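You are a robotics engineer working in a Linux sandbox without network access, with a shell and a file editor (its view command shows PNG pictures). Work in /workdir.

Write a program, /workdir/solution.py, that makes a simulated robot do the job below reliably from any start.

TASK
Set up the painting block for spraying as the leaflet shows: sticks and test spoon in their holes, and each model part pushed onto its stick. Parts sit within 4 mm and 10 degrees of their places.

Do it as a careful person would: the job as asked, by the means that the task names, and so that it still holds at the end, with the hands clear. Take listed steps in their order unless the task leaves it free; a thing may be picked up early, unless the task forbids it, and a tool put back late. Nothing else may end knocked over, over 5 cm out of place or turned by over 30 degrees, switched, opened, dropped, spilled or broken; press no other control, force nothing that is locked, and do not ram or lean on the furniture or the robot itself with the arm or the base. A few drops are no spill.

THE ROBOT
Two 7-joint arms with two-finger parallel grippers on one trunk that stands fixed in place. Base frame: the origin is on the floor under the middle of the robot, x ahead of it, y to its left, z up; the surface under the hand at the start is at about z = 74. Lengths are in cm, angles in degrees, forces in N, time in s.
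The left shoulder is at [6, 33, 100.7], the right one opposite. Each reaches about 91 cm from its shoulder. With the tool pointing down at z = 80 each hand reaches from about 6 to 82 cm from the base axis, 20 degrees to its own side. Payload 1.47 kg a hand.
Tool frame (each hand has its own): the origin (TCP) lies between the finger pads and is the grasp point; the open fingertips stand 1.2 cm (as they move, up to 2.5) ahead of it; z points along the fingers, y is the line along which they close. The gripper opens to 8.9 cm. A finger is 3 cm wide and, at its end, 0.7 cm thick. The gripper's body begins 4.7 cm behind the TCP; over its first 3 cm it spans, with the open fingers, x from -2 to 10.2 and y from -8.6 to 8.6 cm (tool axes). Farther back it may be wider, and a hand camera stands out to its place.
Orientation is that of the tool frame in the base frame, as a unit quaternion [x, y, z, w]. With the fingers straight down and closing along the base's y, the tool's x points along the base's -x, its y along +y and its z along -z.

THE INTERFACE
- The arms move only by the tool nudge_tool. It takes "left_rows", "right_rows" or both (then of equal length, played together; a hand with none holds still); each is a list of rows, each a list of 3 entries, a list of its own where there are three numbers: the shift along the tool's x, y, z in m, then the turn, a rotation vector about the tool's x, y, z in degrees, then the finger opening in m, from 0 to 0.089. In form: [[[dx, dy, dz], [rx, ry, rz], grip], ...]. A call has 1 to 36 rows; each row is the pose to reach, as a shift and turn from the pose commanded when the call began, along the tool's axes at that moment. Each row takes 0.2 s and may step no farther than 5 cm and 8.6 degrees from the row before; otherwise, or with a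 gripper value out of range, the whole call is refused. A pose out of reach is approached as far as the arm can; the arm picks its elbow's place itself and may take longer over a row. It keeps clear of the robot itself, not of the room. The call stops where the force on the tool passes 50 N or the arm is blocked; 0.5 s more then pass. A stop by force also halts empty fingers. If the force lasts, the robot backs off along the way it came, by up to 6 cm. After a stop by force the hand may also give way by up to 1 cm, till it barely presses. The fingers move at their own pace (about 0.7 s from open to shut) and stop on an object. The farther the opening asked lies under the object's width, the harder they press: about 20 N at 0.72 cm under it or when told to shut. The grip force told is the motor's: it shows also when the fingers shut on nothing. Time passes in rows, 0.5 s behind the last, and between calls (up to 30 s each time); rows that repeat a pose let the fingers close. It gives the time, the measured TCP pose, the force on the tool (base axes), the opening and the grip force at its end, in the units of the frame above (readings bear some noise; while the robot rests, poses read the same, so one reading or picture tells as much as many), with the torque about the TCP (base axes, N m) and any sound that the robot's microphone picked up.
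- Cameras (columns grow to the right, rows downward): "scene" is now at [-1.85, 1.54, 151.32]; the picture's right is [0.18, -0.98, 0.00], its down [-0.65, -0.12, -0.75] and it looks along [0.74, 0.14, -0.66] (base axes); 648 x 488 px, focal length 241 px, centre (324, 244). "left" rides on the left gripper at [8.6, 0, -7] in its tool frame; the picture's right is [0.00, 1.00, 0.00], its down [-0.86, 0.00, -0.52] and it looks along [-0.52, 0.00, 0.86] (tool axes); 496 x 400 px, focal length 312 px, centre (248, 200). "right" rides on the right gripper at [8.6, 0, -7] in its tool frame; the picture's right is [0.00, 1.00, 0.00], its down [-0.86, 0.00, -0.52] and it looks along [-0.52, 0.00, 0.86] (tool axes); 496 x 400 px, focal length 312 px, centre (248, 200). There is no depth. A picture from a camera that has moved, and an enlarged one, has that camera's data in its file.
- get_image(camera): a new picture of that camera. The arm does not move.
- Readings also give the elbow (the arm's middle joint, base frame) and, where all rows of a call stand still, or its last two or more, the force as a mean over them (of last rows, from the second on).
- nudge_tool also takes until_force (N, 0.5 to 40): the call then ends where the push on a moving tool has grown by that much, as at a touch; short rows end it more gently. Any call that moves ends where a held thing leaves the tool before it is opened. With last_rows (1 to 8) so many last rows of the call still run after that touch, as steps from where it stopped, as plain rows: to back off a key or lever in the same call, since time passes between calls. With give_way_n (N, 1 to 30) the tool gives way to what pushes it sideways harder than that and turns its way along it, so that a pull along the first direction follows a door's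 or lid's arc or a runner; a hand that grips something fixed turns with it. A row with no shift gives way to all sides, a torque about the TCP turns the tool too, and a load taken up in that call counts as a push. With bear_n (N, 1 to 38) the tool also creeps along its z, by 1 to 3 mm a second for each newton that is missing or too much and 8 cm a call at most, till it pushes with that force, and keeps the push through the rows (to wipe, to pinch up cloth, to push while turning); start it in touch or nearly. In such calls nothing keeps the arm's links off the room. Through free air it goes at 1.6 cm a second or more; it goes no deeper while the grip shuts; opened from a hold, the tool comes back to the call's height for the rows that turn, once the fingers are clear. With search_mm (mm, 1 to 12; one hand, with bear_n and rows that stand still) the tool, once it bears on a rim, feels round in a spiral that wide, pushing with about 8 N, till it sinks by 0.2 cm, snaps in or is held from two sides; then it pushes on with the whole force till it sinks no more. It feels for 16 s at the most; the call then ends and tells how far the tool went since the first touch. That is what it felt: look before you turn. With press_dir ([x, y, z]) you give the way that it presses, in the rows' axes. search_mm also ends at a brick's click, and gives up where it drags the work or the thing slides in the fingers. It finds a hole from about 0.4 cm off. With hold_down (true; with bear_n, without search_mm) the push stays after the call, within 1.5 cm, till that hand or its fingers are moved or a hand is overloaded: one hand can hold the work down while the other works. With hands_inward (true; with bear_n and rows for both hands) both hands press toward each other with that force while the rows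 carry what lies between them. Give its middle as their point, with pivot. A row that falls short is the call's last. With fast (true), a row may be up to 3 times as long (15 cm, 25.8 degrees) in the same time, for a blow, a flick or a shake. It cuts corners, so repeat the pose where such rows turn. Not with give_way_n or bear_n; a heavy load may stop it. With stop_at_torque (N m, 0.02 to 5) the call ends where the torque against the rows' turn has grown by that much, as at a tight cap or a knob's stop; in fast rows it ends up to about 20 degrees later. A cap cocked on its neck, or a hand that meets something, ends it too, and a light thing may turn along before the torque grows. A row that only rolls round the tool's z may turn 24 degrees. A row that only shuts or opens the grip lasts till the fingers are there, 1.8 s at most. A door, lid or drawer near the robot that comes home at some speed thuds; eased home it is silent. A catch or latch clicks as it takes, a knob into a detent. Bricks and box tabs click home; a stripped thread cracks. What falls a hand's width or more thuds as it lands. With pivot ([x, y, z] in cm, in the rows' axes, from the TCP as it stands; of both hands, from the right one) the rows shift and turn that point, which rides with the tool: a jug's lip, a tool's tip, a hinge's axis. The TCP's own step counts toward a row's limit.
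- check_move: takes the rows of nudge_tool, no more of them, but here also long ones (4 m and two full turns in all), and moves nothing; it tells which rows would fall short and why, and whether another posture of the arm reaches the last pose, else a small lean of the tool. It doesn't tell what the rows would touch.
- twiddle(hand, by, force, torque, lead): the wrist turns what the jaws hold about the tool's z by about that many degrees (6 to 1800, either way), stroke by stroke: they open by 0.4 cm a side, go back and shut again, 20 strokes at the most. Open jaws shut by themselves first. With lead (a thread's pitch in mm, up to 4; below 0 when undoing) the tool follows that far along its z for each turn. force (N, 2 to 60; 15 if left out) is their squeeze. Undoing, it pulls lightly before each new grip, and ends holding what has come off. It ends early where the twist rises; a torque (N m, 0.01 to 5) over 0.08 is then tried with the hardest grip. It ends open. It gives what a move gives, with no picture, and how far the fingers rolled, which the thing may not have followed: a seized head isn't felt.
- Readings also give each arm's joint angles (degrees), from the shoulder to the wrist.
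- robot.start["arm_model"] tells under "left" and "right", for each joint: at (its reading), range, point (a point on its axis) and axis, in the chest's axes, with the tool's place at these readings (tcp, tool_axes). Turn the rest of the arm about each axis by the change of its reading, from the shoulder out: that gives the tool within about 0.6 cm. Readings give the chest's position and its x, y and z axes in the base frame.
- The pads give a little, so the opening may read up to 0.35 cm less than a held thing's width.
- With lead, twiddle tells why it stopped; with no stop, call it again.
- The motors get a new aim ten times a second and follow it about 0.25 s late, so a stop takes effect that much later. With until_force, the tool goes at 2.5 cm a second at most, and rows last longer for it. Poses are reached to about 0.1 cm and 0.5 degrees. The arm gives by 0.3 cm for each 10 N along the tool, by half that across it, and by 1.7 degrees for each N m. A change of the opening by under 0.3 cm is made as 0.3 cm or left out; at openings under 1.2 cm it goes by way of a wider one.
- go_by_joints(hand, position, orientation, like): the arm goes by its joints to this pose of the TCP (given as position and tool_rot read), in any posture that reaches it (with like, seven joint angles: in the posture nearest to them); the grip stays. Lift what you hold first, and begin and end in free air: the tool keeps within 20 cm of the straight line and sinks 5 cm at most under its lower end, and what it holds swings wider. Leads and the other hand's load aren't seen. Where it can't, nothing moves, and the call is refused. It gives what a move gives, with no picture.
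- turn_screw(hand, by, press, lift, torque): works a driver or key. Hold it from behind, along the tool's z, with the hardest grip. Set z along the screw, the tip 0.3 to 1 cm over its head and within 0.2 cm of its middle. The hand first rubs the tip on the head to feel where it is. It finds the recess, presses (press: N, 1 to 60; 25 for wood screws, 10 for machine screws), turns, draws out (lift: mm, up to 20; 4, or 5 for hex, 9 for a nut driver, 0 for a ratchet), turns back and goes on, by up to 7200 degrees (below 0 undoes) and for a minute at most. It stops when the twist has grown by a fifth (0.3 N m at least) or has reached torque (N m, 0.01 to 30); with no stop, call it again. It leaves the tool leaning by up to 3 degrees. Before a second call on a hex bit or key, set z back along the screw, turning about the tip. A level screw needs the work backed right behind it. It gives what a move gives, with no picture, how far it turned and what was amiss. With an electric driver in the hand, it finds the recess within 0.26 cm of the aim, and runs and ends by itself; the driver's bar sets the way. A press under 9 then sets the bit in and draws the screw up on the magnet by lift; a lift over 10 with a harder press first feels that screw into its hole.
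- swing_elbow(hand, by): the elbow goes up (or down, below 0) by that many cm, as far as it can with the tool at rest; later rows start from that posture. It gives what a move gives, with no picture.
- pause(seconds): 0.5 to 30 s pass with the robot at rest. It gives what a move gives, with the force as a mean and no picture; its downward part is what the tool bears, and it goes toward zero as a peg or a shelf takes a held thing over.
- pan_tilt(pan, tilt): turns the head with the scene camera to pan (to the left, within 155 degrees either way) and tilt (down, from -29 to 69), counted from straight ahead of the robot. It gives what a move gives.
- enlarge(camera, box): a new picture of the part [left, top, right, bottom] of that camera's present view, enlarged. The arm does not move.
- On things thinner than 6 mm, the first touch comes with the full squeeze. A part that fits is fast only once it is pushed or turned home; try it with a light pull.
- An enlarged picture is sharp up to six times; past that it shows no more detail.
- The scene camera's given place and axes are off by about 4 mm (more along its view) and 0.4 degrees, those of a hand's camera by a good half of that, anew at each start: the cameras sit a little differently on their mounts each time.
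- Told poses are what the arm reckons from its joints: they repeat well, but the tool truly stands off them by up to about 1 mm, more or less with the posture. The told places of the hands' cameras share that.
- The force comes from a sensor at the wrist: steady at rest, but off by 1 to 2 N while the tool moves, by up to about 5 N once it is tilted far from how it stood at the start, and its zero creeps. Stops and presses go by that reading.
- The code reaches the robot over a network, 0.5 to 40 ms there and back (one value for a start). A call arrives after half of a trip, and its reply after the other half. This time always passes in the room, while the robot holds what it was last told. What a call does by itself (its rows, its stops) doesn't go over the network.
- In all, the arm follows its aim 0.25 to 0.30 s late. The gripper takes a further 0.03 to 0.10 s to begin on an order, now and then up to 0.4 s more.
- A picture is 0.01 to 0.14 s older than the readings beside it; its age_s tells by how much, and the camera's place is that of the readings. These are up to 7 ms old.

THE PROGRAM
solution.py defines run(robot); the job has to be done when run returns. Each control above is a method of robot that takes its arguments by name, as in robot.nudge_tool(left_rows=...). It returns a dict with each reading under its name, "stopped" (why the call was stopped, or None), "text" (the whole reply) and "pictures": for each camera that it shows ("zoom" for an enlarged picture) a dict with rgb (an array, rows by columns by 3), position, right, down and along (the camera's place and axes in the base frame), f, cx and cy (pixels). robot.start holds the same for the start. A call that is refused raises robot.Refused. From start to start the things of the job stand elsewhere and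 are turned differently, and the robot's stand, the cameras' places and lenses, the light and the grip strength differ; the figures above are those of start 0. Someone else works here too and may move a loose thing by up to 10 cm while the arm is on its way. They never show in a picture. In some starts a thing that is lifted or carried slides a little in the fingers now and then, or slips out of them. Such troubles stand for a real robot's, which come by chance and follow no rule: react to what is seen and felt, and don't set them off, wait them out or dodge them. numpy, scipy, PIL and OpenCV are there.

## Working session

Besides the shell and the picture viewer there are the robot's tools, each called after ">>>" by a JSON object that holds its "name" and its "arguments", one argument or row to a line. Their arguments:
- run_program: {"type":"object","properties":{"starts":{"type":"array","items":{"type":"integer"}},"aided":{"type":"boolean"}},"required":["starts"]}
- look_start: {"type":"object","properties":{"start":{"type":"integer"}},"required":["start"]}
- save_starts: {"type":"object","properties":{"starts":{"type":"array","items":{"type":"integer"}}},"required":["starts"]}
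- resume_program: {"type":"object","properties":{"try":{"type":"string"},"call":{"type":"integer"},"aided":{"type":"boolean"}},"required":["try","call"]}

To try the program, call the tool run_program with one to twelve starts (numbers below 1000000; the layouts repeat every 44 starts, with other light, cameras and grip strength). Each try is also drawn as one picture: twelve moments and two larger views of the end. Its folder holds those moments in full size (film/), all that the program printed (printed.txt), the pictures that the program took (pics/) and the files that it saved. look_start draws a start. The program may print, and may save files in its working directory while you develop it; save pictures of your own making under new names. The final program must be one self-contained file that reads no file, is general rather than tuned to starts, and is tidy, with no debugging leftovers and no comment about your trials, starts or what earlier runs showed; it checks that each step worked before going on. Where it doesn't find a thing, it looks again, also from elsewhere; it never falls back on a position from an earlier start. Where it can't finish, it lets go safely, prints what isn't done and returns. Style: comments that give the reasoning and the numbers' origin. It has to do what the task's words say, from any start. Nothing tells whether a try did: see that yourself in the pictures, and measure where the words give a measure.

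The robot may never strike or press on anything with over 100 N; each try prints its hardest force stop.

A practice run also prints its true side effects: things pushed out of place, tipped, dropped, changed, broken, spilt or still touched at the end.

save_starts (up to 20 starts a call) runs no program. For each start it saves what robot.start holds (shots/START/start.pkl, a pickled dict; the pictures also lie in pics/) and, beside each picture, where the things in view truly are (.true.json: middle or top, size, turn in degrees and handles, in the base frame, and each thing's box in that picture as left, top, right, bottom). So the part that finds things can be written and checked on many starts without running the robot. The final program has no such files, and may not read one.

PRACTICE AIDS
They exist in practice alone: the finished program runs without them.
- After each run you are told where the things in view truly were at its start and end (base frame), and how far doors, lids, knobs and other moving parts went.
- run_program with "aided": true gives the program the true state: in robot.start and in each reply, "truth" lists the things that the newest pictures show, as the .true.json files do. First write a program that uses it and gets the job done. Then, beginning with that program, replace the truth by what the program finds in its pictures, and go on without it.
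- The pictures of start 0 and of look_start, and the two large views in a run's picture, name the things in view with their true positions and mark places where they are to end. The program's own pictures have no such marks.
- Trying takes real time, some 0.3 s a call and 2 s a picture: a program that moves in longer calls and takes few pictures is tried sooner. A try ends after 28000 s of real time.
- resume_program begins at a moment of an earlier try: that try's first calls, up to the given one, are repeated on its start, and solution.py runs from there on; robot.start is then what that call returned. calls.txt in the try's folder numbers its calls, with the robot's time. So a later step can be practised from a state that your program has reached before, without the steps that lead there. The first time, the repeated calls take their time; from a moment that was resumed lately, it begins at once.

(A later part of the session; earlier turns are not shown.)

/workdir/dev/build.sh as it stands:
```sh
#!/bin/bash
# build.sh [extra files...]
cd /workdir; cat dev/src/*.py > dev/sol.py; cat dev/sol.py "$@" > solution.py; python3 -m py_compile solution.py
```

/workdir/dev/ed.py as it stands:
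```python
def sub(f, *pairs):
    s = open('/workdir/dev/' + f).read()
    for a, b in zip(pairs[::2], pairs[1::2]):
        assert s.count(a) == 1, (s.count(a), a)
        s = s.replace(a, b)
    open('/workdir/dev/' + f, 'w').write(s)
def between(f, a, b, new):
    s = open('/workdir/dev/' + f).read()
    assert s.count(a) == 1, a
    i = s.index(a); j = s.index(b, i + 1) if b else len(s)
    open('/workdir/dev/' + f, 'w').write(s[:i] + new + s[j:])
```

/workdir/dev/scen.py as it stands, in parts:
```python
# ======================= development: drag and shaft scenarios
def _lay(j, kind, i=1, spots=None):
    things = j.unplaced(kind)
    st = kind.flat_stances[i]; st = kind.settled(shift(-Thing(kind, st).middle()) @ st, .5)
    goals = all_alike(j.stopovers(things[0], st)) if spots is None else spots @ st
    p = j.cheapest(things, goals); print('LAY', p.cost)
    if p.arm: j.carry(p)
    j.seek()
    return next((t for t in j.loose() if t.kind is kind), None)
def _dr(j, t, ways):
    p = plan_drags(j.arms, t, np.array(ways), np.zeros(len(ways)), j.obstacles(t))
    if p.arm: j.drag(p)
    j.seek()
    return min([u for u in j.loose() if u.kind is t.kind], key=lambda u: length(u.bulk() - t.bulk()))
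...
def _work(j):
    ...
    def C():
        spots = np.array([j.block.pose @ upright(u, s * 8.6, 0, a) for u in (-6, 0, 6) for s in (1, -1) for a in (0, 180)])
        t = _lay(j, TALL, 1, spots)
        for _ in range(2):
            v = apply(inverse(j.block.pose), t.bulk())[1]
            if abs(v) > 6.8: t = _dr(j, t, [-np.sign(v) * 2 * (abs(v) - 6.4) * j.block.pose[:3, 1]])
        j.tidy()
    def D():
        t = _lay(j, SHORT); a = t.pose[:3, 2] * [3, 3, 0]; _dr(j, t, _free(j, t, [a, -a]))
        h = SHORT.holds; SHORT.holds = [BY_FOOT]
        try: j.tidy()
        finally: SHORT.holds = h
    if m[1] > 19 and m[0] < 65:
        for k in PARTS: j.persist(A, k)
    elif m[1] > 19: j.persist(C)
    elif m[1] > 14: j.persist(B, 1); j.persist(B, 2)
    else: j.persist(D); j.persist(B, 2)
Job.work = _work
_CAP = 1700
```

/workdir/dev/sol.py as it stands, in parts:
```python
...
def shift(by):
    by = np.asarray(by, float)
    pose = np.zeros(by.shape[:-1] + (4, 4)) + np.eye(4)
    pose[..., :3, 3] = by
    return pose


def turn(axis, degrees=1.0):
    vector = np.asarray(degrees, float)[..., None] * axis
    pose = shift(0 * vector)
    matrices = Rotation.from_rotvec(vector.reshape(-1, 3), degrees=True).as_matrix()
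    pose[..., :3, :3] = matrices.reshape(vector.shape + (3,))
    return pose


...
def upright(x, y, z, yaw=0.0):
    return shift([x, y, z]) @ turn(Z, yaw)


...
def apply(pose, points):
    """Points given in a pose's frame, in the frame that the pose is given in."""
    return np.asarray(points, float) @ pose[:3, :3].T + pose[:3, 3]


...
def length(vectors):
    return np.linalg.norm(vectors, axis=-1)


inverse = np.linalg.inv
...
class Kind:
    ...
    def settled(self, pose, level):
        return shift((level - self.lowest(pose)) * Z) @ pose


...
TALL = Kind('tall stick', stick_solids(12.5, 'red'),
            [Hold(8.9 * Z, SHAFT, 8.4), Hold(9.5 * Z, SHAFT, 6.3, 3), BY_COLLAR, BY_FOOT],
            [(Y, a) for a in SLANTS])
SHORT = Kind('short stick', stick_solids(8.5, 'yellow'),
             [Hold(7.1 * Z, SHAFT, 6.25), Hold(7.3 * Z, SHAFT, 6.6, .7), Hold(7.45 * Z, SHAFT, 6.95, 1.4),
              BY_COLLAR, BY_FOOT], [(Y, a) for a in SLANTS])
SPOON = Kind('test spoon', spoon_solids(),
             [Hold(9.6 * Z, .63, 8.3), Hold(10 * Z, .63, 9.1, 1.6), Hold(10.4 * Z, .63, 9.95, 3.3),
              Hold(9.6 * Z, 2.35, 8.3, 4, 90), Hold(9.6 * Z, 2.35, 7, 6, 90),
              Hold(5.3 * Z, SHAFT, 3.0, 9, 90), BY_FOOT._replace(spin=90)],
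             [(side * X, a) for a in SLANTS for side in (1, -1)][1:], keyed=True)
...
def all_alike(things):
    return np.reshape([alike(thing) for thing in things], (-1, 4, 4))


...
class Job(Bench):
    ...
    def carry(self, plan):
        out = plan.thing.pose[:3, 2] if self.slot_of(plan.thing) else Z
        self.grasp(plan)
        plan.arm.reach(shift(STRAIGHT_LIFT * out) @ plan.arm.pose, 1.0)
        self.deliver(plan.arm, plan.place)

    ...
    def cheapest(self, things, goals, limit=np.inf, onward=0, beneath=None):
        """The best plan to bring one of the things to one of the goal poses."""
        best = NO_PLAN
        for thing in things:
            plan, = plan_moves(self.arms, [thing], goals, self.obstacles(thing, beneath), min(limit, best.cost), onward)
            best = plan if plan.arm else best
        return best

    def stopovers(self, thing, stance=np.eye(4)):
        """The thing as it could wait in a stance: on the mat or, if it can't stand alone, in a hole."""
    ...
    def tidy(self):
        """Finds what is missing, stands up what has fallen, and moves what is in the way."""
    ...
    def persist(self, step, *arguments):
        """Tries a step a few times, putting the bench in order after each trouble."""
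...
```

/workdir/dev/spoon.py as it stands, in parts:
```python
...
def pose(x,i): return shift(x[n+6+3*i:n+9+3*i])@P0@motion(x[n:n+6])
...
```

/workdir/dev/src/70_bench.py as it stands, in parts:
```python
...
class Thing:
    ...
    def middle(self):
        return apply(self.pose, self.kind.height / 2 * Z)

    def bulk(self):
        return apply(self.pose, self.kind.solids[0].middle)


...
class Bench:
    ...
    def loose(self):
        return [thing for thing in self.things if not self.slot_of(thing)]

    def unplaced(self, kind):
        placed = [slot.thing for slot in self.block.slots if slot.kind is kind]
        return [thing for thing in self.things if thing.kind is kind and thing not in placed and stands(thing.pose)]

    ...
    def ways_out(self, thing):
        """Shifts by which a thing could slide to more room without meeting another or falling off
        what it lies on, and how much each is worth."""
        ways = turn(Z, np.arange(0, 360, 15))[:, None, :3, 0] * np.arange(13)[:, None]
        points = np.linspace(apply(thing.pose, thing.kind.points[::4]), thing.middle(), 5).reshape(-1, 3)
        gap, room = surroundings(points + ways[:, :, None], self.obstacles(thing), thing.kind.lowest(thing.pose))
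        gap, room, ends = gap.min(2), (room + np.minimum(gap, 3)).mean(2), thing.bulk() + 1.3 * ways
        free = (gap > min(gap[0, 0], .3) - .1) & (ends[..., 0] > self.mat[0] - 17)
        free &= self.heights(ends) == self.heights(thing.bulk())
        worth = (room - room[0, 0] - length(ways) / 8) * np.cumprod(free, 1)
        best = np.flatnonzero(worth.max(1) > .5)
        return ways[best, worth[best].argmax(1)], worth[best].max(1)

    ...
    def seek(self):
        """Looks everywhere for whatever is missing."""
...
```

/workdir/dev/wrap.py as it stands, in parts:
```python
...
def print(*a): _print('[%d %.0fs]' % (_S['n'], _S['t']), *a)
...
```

```bash
cd /workdir/dev && python3 - <<'E'
from ed import *
sub('src/70_bench.py','''        worth = (room - room[0, 0]''','''        if thing.kind in (TALL, SHORT):  # the fingertips can roll a stick, but slide along it
            free &= np.abs(ways @ thing.pose[:3, 2]) <= length(ways) / 2
        worth = (room - room[0, 0]''')
between('scen.py','def _lay(','def _dr(','''def _lay(j, kind, i=1, spots=None):
    things = j.unplaced(kind)
    for a in (90, 70, 50, 35):
        st = turn(Y if kind is not SPOON else X if i == 1 else -X, a); st = kind.settled(shift(-Thing(kind, st).middle()) @ st, .3)
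        goals = all_alike(j.stopovers(things[0], st)) if spots is None else spots @ st
        p = j.cheapest(things, goals); print('LAY', a, p.cost)
        if p.arm: j.carry(p); break
    j.seek()
    return next((t for t in j.loose() if t.kind is kind), None)
''')
between('scen.py','    def D():','Job.work =','''    def D():
        spots = np.array([j.stand.pose @ turn(Z, q) @ upright(0, 9.5, 0, a) for q in (0, 90, 180, 270) for a in (0, 180)])
        t = _lay(j, SHORT, 1, spots)
        for _ in range(2):
            v = apply(inverse(j.stand.pose), t.bulk())[:2]; i = np.abs(v).argmax()
            if abs(v[i]) > 7.1: t = _dr(j, t, [-np.sign(v[i]) * (abs(v[i]) - 6.9) * j.stand.pose[:3, i]])
        j.tidy()
    if m[1] > 19 and m[0] < 65: j.persist(B, 2)
    elif m[1] > 19: j.persist(C)
    elif m[1] > 14: j.persist(B, 1)
    else: j.persist(D)
''')
sub('scen.py','s * 8.6','s * 9.6','2 * (abs(v) - 6.4)','(abs(v) - 6.6)')
E
./build.sh dev/wrap.py dev/scen.py
```

```text
(no output)
```

>>> {"name": "run_program", "arguments": {
  "starts": [0,3,5,13],
  "aided": true
}}

```text
start 0: the program ran to its end; ended at 374 s after 124 calls; force stops 0; side effects: none; picture: runs/021_start0/film.png
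truly, at the start (base frame, cm): painting block middle [64.5, 20.2, 75.8], turned 107.0 degrees; short painting stick middle [55.5, 46.5, 78.8], turned -86.0 degrees; model wheel middle [55.3, -9.6, 74.7], turned 68.0 degrees; short painting stick middle [55.8, 42.3, 78.9], turned -86.0 degrees; model spinner middle [47.8, 21.3, 75.4], turned 28.0 degrees; short painting stick middle [56.1, 38.0, 78.9], turned -86.0 degrees; model wheel middle [47.3, 11.7, 74.7], turned 152.0 degrees; model spinner middle [63.0, -2.7, 75.4], turned -75.0 degrees; tall painting stick middle [60.3, 38.2, 80.8], turned -86.0 degrees; primed drop tank middle [51.4, 0.3, 75.1], turned -80.0 degrees; tall painting stick middle [64.0, 47.1, 80.8], turned -86.0 degrees; round cowling middle [51.1, 30.1, 75.1], turned 172.0 degrees; tall painting stick middle [64.3, 42.8, 80.8], turned -86.0 degrees; primed drop tank middle [71.1, 0.5, 75.1], turned -107.0 degrees; tall painting stick middle [64.6, 38.5, 80.8], turned -86.0 degrees; round cowling middle [77.5, -6.0, 75.1], turned 0.0 degrees
truly, at the end (base frame, cm): painting block middle [64.5, 20.2, 75.8], turned 107.0 degrees; short painting stick middle [55.5, 46.5, 78.8], turned -86.0 degrees; model wheel middle [55.3, -9.6, 74.7], turned 68.0 degrees; short painting stick middle [55.8, 42.3, 78.9], turned -86.0 degrees; model spinner middle [47.8, 21.3, 75.4], turned 28.0 degrees; short painting stick middle [56.1, 38.0, 78.9], turned -86.0 degrees; model wheel middle [47.3, 11.7, 74.7], turned 152.0 degrees; short painting stick middle [59.7, 46.9, 78.9], turned -86.0 degrees; model spinner middle [63.0, -2.7, 75.4], turned -75.0 degrees; tall painting stick middle [60.3, 38.2, 80.8], turned -86.0 degrees; primed drop tank middle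 [51.4, 0.3, 75.1], turned -80.0 degrees; tall painting stick middle [64.0, 47.1, 80.8], turned -86.0 degrees; round cowling middle [51.1, 30.1, 75.1], turned 172.0 degrees; tall painting stick middle [64.3, 42.8, 80.8], turned -86.0 degrees; primed drop tank middle [71.1, 0.5, 75.1], turned -107.0 degrees; tall painting stick middle [64.6, 38.5, 80.8], turned -86.0 degrees
                                                                                                                                                                                                                                                                                                                                                                                                                                                                                                                                                                                                                                                                                                                                                                                                                                                                                                                                                                                                                                                                                                                                                                                                                                                                                                                                                                                                                                                                                                                                                                                                                                                                                                                                                                                                                                                                                                                                                                                                                                                                                                       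                                                                                                                                                                                                                                                                                                                                                                                                                                                         
real 810 cpu 363 calls 124 pics 35

start 3: the program ran to its end; ended at 431 s after 144 calls; force stops 0; side effects: none; picture: runs/021_start3/film.png
truly, at the start (base frame, cm): painting block middle [63.4, 17.7, 75.8], turned -90.0 degrees; short painting stick middle [55.4, 42.4, 78.8], turned -90.0 degrees; model wheel middle [52.4, 16.8, 74.7], turned 164.0 degrees; short painting stick middle [55.4, 38.2, 78.9], turned -90.0 degrees; model spinner middle [47.1, -10.2, 75.4], turned 153.0 degrees; short painting stick middle [55.4, 33.9, 78.9], turned -90.0 degrees; model wheel middle [45.4, 18.2, 74.7], turned -59.0 degrees; short painting stick middle [59.7, 42.5, 78.9], turned -90.0 degrees; model spinner middle [73.3, 12.0, 75.4], turned -100.0 degrees; tall painting stick middle [59.6, 33.8, 80.8], turned -90.0 degrees; primed drop tank middle [48.4, 1.6, 75.1], turned -76.0 degrees; tall painting stick middle [63.9, 42.4, 80.8], turned -90.0 degrees; round cowling middle [49.8, 10.9, 75.1], turned 88.0 degrees; tall painting stick middle [63.9, 38.1, 80.8], turned -90.0 degrees; primed drop tank middle [78.0, -12.6, 75.1], turned -28.0 degrees; tall painting stick middle [63.9, 33.8, 80.8], turned -90.0 degrees
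truly, at the end (base frame, cm): painting block middle [63.4, 17.7, 75.8], turned -90.0 degrees; short painting stick middle [55.4, 42.4, 78.8], turned -90.0 degrees; model wheel middle [52.4, 16.8, 74.7], turned 164.0 degrees; short painting stick middle [55.4, 38.2, 78.9], turned -90.0 degrees; model spinner middle [47.1, -10.2, 75.4], turned 153.0 degrees; short painting stick middle [55.7, 34.0, 78.8], turned -91.0 degrees; model wheel middle [45.4, 18.2, 74.7], turned -59.0 degrees; short painting stick middle [59.7, 42.5, 78.9], turned -90.0 degrees; model spinner middle [55.6, -6.2, 75.4], turned 127.0 degrees; tall painting stick middle [59.6, 33.8, 80.8], turned -90.0 degrees; primed drop tank middle [48.4, 1.6, 75.1], turned -76.0 degrees; tall painting stick middle [63.9, 42.4, 80.8], turned -90.0 degrees; round cowling middle [49.8, 10.9, 75.1], turned 88.0 degrees; tall painting stick middle [63.9, 38.1, 80.8], turned -90.0 degrees; primed drop tank middle [78.0, -12.6, 75.1], turned -28.0 degrees; tall painting stick middle [63.9, 33.8, 80.8], turned -90.0 degrees
                                                                                                                                                                                                                                                                                                                                                                                                                                                                                                                                                                                                                                                                                                                                                                                                                                                                                                                                                                                                                                                                                                                                                                                                                                                                                                                                                      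                                                                                                                                                                                                                                                                                                                                                                                                                                                                                                                                                                                                                                                                                                                                                                                                                                                                                                                                                                                                                                                                                                                                                                                                          
real 799 cpu 314 calls 144 pics 42

start 5: the program ran to its end; ended at 1159 s after 422 calls; force stops 0; side effects: none; picture: runs/021_start5/film.png
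truly, at the start (base frame, cm): painting block middle [75.0, 19.9, 75.8], turned -87.0 degrees; short painting stick middle [56.0, 42.2, 78.8], turned -88.0 degrees; model wheel middle [62.1, 10.3, 74.7], turned 158.0 degrees; short painting stick middle [56.2, 38.0, 78.9], turned -88.0 degrees; model spinner middle [58.2, -0.7, 75.4], turned 41.0 degrees; short painting stick middle [56.3, 33.7, 78.9], turned -88.0 degrees; model wheel middle [52.8, 6.7, 74.7], turned -125.0 degrees; short painting stick middle [60.3, 42.4, 78.9], turned -88.0 degrees; model spinner middle [54.1, 15.8, 75.4], turned -18.0 degrees; tall painting stick middle [60.6, 33.7, 80.8], turned -88.0 degrees; primed drop tank middle [79.7, -5.3, 75.1], turned 177.0 degrees; tall painting stick middle [64.6, 42.5, 80.8], turned -88.0 degrees; round cowling middle [64.0, 4.0, 75.1], turned -73.0 degrees; tall painting stick middle [64.7, 38.2, 80.8], turned -88.0 degrees; primed drop tank middle [72.5, 0.2, 75.1], turned 20.0 degrees; tall painting stick middle [64.9, 33.9, 80.8], turned -88.0 degrees
truly, at the end (base frame, cm): painting block middle [75.0, 19.9, 75.8], turned -87.0 degrees; short painting stick middle [56.0, 42.3, 78.8], turned -88.0 degrees; model wheel middle [62.0, 12.4, 74.8], turned 147.0 degrees; short painting stick middle [56.2, 38.0, 78.8], turned -88.0 degrees; model spinner middle [58.2, -0.7, 75.4], turned 41.0 degrees; short painting stick middle [56.4, 33.7, 78.8], turned -88.0 degrees; model wheel middle [52.8, 6.7, 74.7], turned -125.0 degrees; short painting stick middle [60.4, 42.4, 78.8], turned -88.0 degrees; model spinner middle [54.1, 15.8, 75.4], turned -18.0 degrees; tall painting stick middle [60.6, 33.7, 80.8], turned -88.0 degrees; primed drop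 tank middle [79.7, -5.3, 75.1], turned 177.0 degrees; tall painting stick middle [65.5, 13.7, 74.7], turned -177.0 degrees; round cowling middle [64.0, 4.0, 75.1], turned -73.0 degrees; tall painting stick middle [64.7, 38.2, 80.8], turned -88.0 degrees; primed drop tank middle [72.5, 0.2, 75.1], turned 20.0 degrees; tall painting stick middle [64.9, 33.9, 80.8], turned -88.0 degrees
                                                                                                                                                                                                                                                                                                                                                                                                                                                                                                                                                                                                                                                                                                                                                                                                                                                                                                                                                                                                                                                                                                                                                                                                                                                                                                                                                                                                                                                                                                                                                                                                                                                                                                                                                                                                                                                                                                                                                                                                                                                                                            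                                                                                                                                                                                                                                                                                                                                                                                                                                                                  
real 1734 cpu 650 calls 424 pics 109

start 13: the program ran to its end; ended at 545 s after 176 calls; force stops 0; side effects: none; picture: runs/021_start13/film.png
truly, at the start (base frame, cm): painting block middle [65.2, 10.9, 75.8], turned -88.0 degrees; short painting stick middle [52.6, 35.9, 78.8], turned -88.0 degrees; model wheel middle [48.0, 10.1, 74.7], turned 121.0 degrees; short painting stick middle [52.8, 31.7, 78.9], turned -88.0 degrees; model spinner middle [62.8, -5.6, 75.4], turned -171.0 degrees; short painting stick middle [52.9, 27.4, 78.9], turned -88.0 degrees; model wheel middle [74.0, -19.4, 74.7], turned 14.0 degrees; short painting stick middle [56.9, 36.1, 78.9], turned -88.0 degrees; model spinner middle [45.0, -3.0, 75.4], turned 95.0 degrees; tall painting stick middle [57.2, 27.4, 80.8], turned -88.0 degrees; primed drop tank middle [59.3, -14.0, 75.1], turned -59.0 degrees; tall painting stick middle [61.2, 36.2, 80.8], turned -88.0 degrees; round cowling middle [44.5, -14.6, 75.1], turned 100.0 degrees; tall painting stick middle [61.3, 31.9, 80.8], turned -88.0 degrees; primed drop tank middle [73.1, -9.1, 75.1], turned 86.0 degrees; tall painting stick middle [61.5, 27.6, 80.8], turned -88.0 degrees
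truly, at the end (base frame, cm): painting block middle [65.2, 10.9, 75.8], turned -88.0 degrees; short painting stick middle [52.6, 35.9, 78.8], turned -88.0 degrees; model wheel middle [48.0, 10.1, 74.7], turned 121.0 degrees; short painting stick middle [52.8, 31.6, 78.8], turned -88.0 degrees; model spinner middle [62.8, -5.6, 75.4], turned -171.0 degrees; short painting stick middle [52.8, 27.4, 78.8], turned 80.0 degrees; model wheel middle [74.0, -19.4, 74.7], turned 14.0 degrees; short painting stick middle [56.9, 36.1, 78.8], turned -88.0 degrees; model spinner middle [45.0, -3.0, 75.4], turned 95.0 degrees; tall painting stick middle [57.2, 27.4, 80.8], turned -88.0 degrees; primed drop tank middle [59.3, -14.0, 75.1], turned -59.0 degrees; tall painting stick middle [61.2, 36.2, 80.8], turned -88.0 degrees; round cowling middle [44.5, -14.6, 75.1], turned 100.0 degrees; tall painting stick middle [61.3, 31.9, 80.8], turned -88.0 degrees; primed drop tank middle [73.1, -9.1, 75.1], turned 86.0 degrees; tall painting stick middle [61.5, 27.6, 80.8], turned -88.0 degrees
                                                                                                                                                                                                                                                                                                                                                                                                                                                                                                                                                                                                                                                                                                                                                                                                                                                                                                                                                                                                                                                                                                                                                                                                                                                                                                                                                      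                                                                                                                                                                                                                                                                                                                                                                                                                                                                                                                                                                                                                                                                                                                                                                                                                                                                                                                                                                                                                                                                                                                                                                                                          
real 888 cpu 346 calls 176 pics 43
```

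```bash
cd /workdir/runs; for s in 0 3 5 13; do echo == $s; grep -v "TRUE\|^ *$\|mount\|survey\|fixture\|Not in" 021_start$s/printed.txt | sed -n '/LAY/,$p' | cut -c1-190 | tail -50; done
```

```text
== 0
[29 67s] LAY 90 inf
[29 67s] LAY 70 12.192805663604734
[29 67s] PICK test spoon [60.17 42.73 74.6 ] lean 0 left cost 12.2 tilt -20 w 2.4 -> ('TABLE', array([46.9 , 33.03, 74.46]), 70) cpu 51
[32 100s]   locate test spoon True 0.56 
[35 104s]   locate test spoon True 0.81 
[41 118s]   grip 0.51 w 2.39 d [-0.03 -0.06  0.04] [-0.45  0.96 -0.4 ] 
[43 124s]   touch False left [-0.02  0.03  0.01] F [-0.7  0.8  0.9] load z 73.80
[53 143s] EXAMINE test spoon [46.92 42.12 77.14] -> [47.73 42.6  73.98] up [ 0.09  1.   -0.03] ['0.85', '0.80', '0.76'] 
[53 143s] DRAG test spoon [47.73 42.6  74.31] by [ 2.99 -0.22  0.  ] left tip [-2.21  0.54  0.43] x [-0.87  0.5   0.  ]
[56 179s]   locate test spoon True 0.72 
[59 182s]   locate test spoon True 0.65 
[71 205s] EXAMINE test spoon [48.94 42.54 74.35] -> [50.43 42.3  74.23] up [ 0.02 -1.   -0.  ] ['0.86', '0.81', '0.85'] 
[71 205s] PICK test spoon [49.11 32.83 74.31] lean 90 left cost 41.9 tilt 6 w 0.6 -> ('TABLE', array([46.9 , 51.11, 74.31]), 90) cpu 256
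[73 238s]   locate test spoon True 0.81 
[76 241s]   locate test spoon True 0.79 
[83 255s]   grip 0.64 w 0.6 d [0.09 0.   0.  ] [0.01 0.16 0.06] 
[85 261s]   touch True left [ 0.05 -0.02  0.59] F [-0.1 -0.2  0.2] load z 74.25
[96 280s] EXAMINE test spoon [46.95 41.53 74.31] -> [46.98 41.51 74.  ] up [-0.1   0.99 -0.02] ['0.82', '0.84', '0.79'] 
[96 280s] PICK test spoon [47.03 51.06 74.58] lean 91 left cost 26.3 tilt -55 w 0.6 -> ('block', 'test spoon 1') cpu 346
[98 315s]   locate test spoon True 0.79 
[101 318s]   locate test spoon True 0.79 
[109 334s]   grip 0.65 w 0.6 d [-0.09  0.01  0.04] [ 0.01 -1.74  0.03] 
[112 338s]   hole 0.87 [64.43 20.3  73.96]
[113 338s]   grip 0.63 w 0.6 d [ 0.05 -0.   -0.02] [ 0.52  0.94 -0.28] 
[115 347s]   touch True left [0.01 0.03 0.82] F [-0.1 -0.7  0.5] load z 74.79
[116 347s]   touch False left [0.03 0.03 0.01] F [ 0.6 -0.7  0.2] load z 74.78
[121 353s]   locate test spoon True 0.50  off [0.1  0.03 0.01] -5.9 miss 0.61
real 810 cpu 363 calls 124 pics 35
== 3
[66 185s] LAY 90 inf
[66 185s] LAY 70 14.066339104496254
[66 185s] PICK test spoon [59.83 38.1  74.61] lean 0 left cost 14.1 tilt 32 w 2.4 -> ('TABLE', array([52.38, 21.15, 74.46]), 70) cpu 93
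[69 200s]   locate test spoon True 0.77 
[72 205s]   locate test spoon True 0.77 
[78 219s]   grip 0.78 w 2.38 d [-0.02 -0.02  0.  ] [ 0.06 -0.12 -0.1 ] 
[80 226s]   touch False left [ 0.   -0.03  0.1 ] F [-0.5  0.6  0.7] load z 74.13
[94 254s] EXAMINE test spoon [47.87 28.92 77.29] -> [47.56 28.97 74.32] up [ 0. -1.  0.] ['0.84', '0.74', '0.77'] 
[94 254s] DRAG test spoon [47.56 28.97 74.38] by [2.56 1.57 0.  ] left tip [-1.17 -0.11  0.28] x [-0.5  -0.87  0.  ]
[97 292s]   locate test spoon True 0.77 
[100 295s]   locate test spoon True 0.76 
[101 299s]   touch True left [0.07 0.01 0.3 ] F [-0.1  0.   0.5] 
[116 330s] EXAMINE test spoon [48.8  29.73 74.43] -> [50.03 30.52 74.38] up [ 0.04 -1.   -0.  ] ['0.85', '0.77', '0.78'] 
[116 330s] PICK test spoon [55.08 22.39 74.35] lean 90 left cost 37.7 tilt -48 w 0.6 -> ('block', 'test spoon 1') cpu 295
[120 368s]   locate test spoon True 0.83 
[123 371s]   locate test spoon True 0.84 
[130 387s]   grip 0.51 w 0.59 d [ 0.11 -0.12 -0.04] [ 0.13  1.97 -0.19] 
[133 391s]   hole 0.86 [63.33 17.64 74.01]
[134 391s]   grip 0.61 w 0.59 d [-0.03 -0.02  0.05] [ 0.41 -0.11 -0.39] 
[136 401s]   touch True left [ 0.12 -0.06  0.75] F [-1.4  0.2  1.3] load z 74.77
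[137 402s]   touch False left [0.01 0.02 0.02] F [ 0.9 -1.   0.2] load z 74.77
[142 409s]   locate test spoon True 0.55  off [0.07 0.12 0.02] -1.3 miss 0.35
real 799 cpu 314 calls 144 pics 42
== 5
  File "solution.py", line 2134, in _dr
    if p.arm: j.drag(p)
              ~~~~~~^^^
  File "solution.py", line 2076, in g
    say(self, *a); return f(self, *a, **k)
                          ~^^^^^^^^^^^^^^^
  File "solution.py", line 1735, in drag
    arm.line(shift(-.4 * Z) @ self.approach(plan), .2, until_force=3)
                              ~~~~~~~~~~~~~^^^^^^
  File "solution.py", line 1703, in approach
    self.go_over(arm, plan.pick, kind.solids, thing.pose, self.screens(thing))
    ~~~~~~~~~~~~^^^^^^^^^^^^^^^^^^^^^^^^^^^^^^^^^^^^^^^^^^^^^^^^^^^^^^^^^^^^^^
  File "solution.py", line 1658, in go_over
    arm.travel(poses[cost.argmin()], self.obstacles())
    ~~~~~~~~~~^^^^^^^^^^^^^^^^^^^^^^^^^^^^^^^^^^^^^^^^
  File "solution.py", line 1036, in travel
    if self.play(np.array(rows[1:] + [target] * 2)):
       ~~~~~~~~~^^^^^^^^^^^^^^^^^^^^^^^^^^^^^^^^^^^
  File "solution.py", line 952, in play
    reply = self.note(self.robot.nudge_tool(**{self.side + '_rows': rows}, **options))
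                      ~~~~~~~~~~~~~~~~~~~~~^^^^^^^^^^^^^^^^^^^^^^^^^^^^^^^^^^^^^^^^^^
  File "solution.py", line 2019, in call
    if _tm.time() - _T0 > _CAP: raise RuntimeError('time cap')
                                ^^^^^^^^^^^^^^^^^^^^^^^^^^^^^^
RuntimeError: time cap
During handling of the above exception, another exception occurred:
Traceback (most recent call last):
  File "solution.py", line 2117, in run
    try: _run(_Spy(robot))
         ~~~~^^^^^^^^^^^^^
  File "solution.py", line 2002, in run
    job.withdraw()
    ~~~~~~~~~~~~^^
  File "solution.py", line 1990, in withdraw
    arm.park(self.obstacles() if self.prepared else None)
    ~~~~~~~~^^^^^^^^^^^^^^^^^^^^^^^^^^^^^^^^^^^^^^^^^^^^^
  File "solution.py", line 1049, in park
    self.travel(target, obstacles)
    ~~~~~~~~~~~^^^^^^^^^^^^^^^^^^^
  File "solution.py", line 1036, in travel
    if self.play(np.array(rows[1:] + [target] * 2)):
       ~~~~~~~~~^^^^^^^^^^^^^^^^^^^^^^^^^^^^^^^^^^^
  File "solution.py", line 952, in play
    reply = self.note(self.robot.nudge_tool(**{self.side + '_rows': rows}, **options))
                      ~~~~~~~~~~~~~~~~~~~~~^^^^^^^^^^^^^^^^^^^^^^^^^^^^^^^^^^^^^^^^^^
  File "solution.py", line 2019, in call
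    if _tm.time() - _T0 > _CAP: raise RuntimeError('time cap')
                                ^^^^^^^^^^^^^^^^^^^^^^^^^^^^^^
RuntimeError: time cap
real 1734 cpu 650 calls 424 pics 109
== 13
[48 130s] LAY 90 17.107076162831333
[48 130s] PICK short stick [53.21 27.43 74.6 ] lean 0 right cost 17.1 tilt 40 w 1.3 -> ('TABLE', array([47.61, 35.68, 74.95]), 90) cpu 75
[54 159s]   locate short stick True 0.74 err [ 0.09 -0.14 -0.04] tilt 2.2/2
[57 162s]   locate short stick True 0.74 err [ 0.08 -0.09 -0.06] tilt 1.7/2
[65 179s]   grip 0.77 w 1.27 d [-0.08  0.02 -0.01] [ 0.3   0.55 -0.26] err [ 0.08 -0.04 -0.  ] tilt 90.7/90
[67 186s]   touch True left [-0.02  0.01  0.67] F [ 0.4 -0.1  0. ] load z 75.11
[83 220s] EXAMINE short stick [47.76 30.86 75.12] -> [47.59 31.12 74.74] up [-1. -0. -0.] ['0.85', '0.79', '0.77'] err [ 0.08 -0.03  0.04] tilt 90.1/90
[83 220s] DRAG short stick [47.59 31.12 74.65] by [ 2.76  0.1  -0.  ] left tip [-1.24  0.59  0.63] x [-0.87 -0.5   0.  ]
[87 261s]   locate short stick True 0.83 err [ 0.14 -0.05 -0.05] tilt 90.1/90
[90 264s]   locate short stick True 0.79 err [ 0.11 -0.08 -0.06] tilt 90.1/90
[91 268s]   touch True left [0.04 0.01 0.33] F [-0.2  0.3  0.5] 
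[104 296s] EXAMINE short stick [49.04 31.11 74.7 ] -> [49.   31.16 74.76] up [-1. -0. -0.] ['0.84', '0.78', '0.77'] err [-0.02  0.01  0.17] tilt 90.1/90
[104 296s] DRAG short stick [49.   31.16 74.65] by [ 1.35  0.05 -0.  ] left tip [-1.24  0.59  0.63] x [-0.87 -0.5   0.  ]
[107 336s]   locate short stick True 0.83 err [ 0.07 -0.01  0.05] tilt 90.1/90
[110 338s]   locate short stick True 0.80 err [ 0.04 -0.07  0.04] tilt 90.1/90
[111 343s]   touch True left [ 0.07 -0.02  0.35] F [-0.3  0.3  0.9] 
[126 373s] EXAMINE short stick [49.79 31.09 74.7 ] -> [49.63 31.17 74.69] up [-1. -0. -0.] ['0.84', '0.80', '0.80'] err [0.02 0.02 0.09] tilt 90.1/90
[126 373s] DRAG short stick [49.63 31.17 74.65] by [-4.83  1.29  0.  ] left tip [-0.27 -2.36  0.65] x [-0.26 -0.97  0.  ]
[129 411s]   locate short stick True 0.81 err [0.07 0.02 0.05] tilt 90.1/90
[132 413s]   locate short stick True 0.73 err [0.03 0.11 0.05] tilt 90.1/90
[133 418s]   touch True left [ 0.04 -0.05  0.32] F [-0.1  0.2  0.5] 
[145 445s] EXAMINE short stick [47.21 31.92 74.57] -> [48.63 31.16 74.74] up [-1. -0. -0.] ['0.83', '0.79', '0.76'] err [0.02 0.01 0.14] tilt 90.1/90
[145 445s] PICK short stick [48.48 35.96 74.66] lean 90 right cost 20.9 tilt -36 w 1.3 -> ('stand', 'short stick 1') cpu 328
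[150 487s]   locate short stick True 0.86 err [ 0.06 -0.02  0.04] tilt 90.1/90
[153 490s]   locate short stick True 0.86 err [ 0.01 -0.06  0.02] tilt 90.1/90
[161 503s]   grip 0.67 w 1.27 d [-0.01  0.04 -0.01] [-0.09  1.27  0.03] err [0.09 0.01 0.  ] tilt 1.3/0
[164 507s]   hole 0.89 [57.03 31.73 74.01]
[165 507s]   grip 0.67 w 1.27 d [ 0.03 -0.04  0.05] [-0.08  0.37 -0.03] err [ 0.12  0.04 -0.02] tilt 0.6/2
[167 516s]   touch True left [0.09 0.03 0.76] F [ 0.7  0.1 -0.1] load z 74.59
[168 517s]   touch False left [-0.04 -0.    0.02] F [ 2.1  0.5 -0.3] load z 74.60
[173 523s]   locate short stick True 0.75 err [ 0.   -0.    0.02] tilt 2.7/4
real 888 cpu 346 calls 176 pics 43
```

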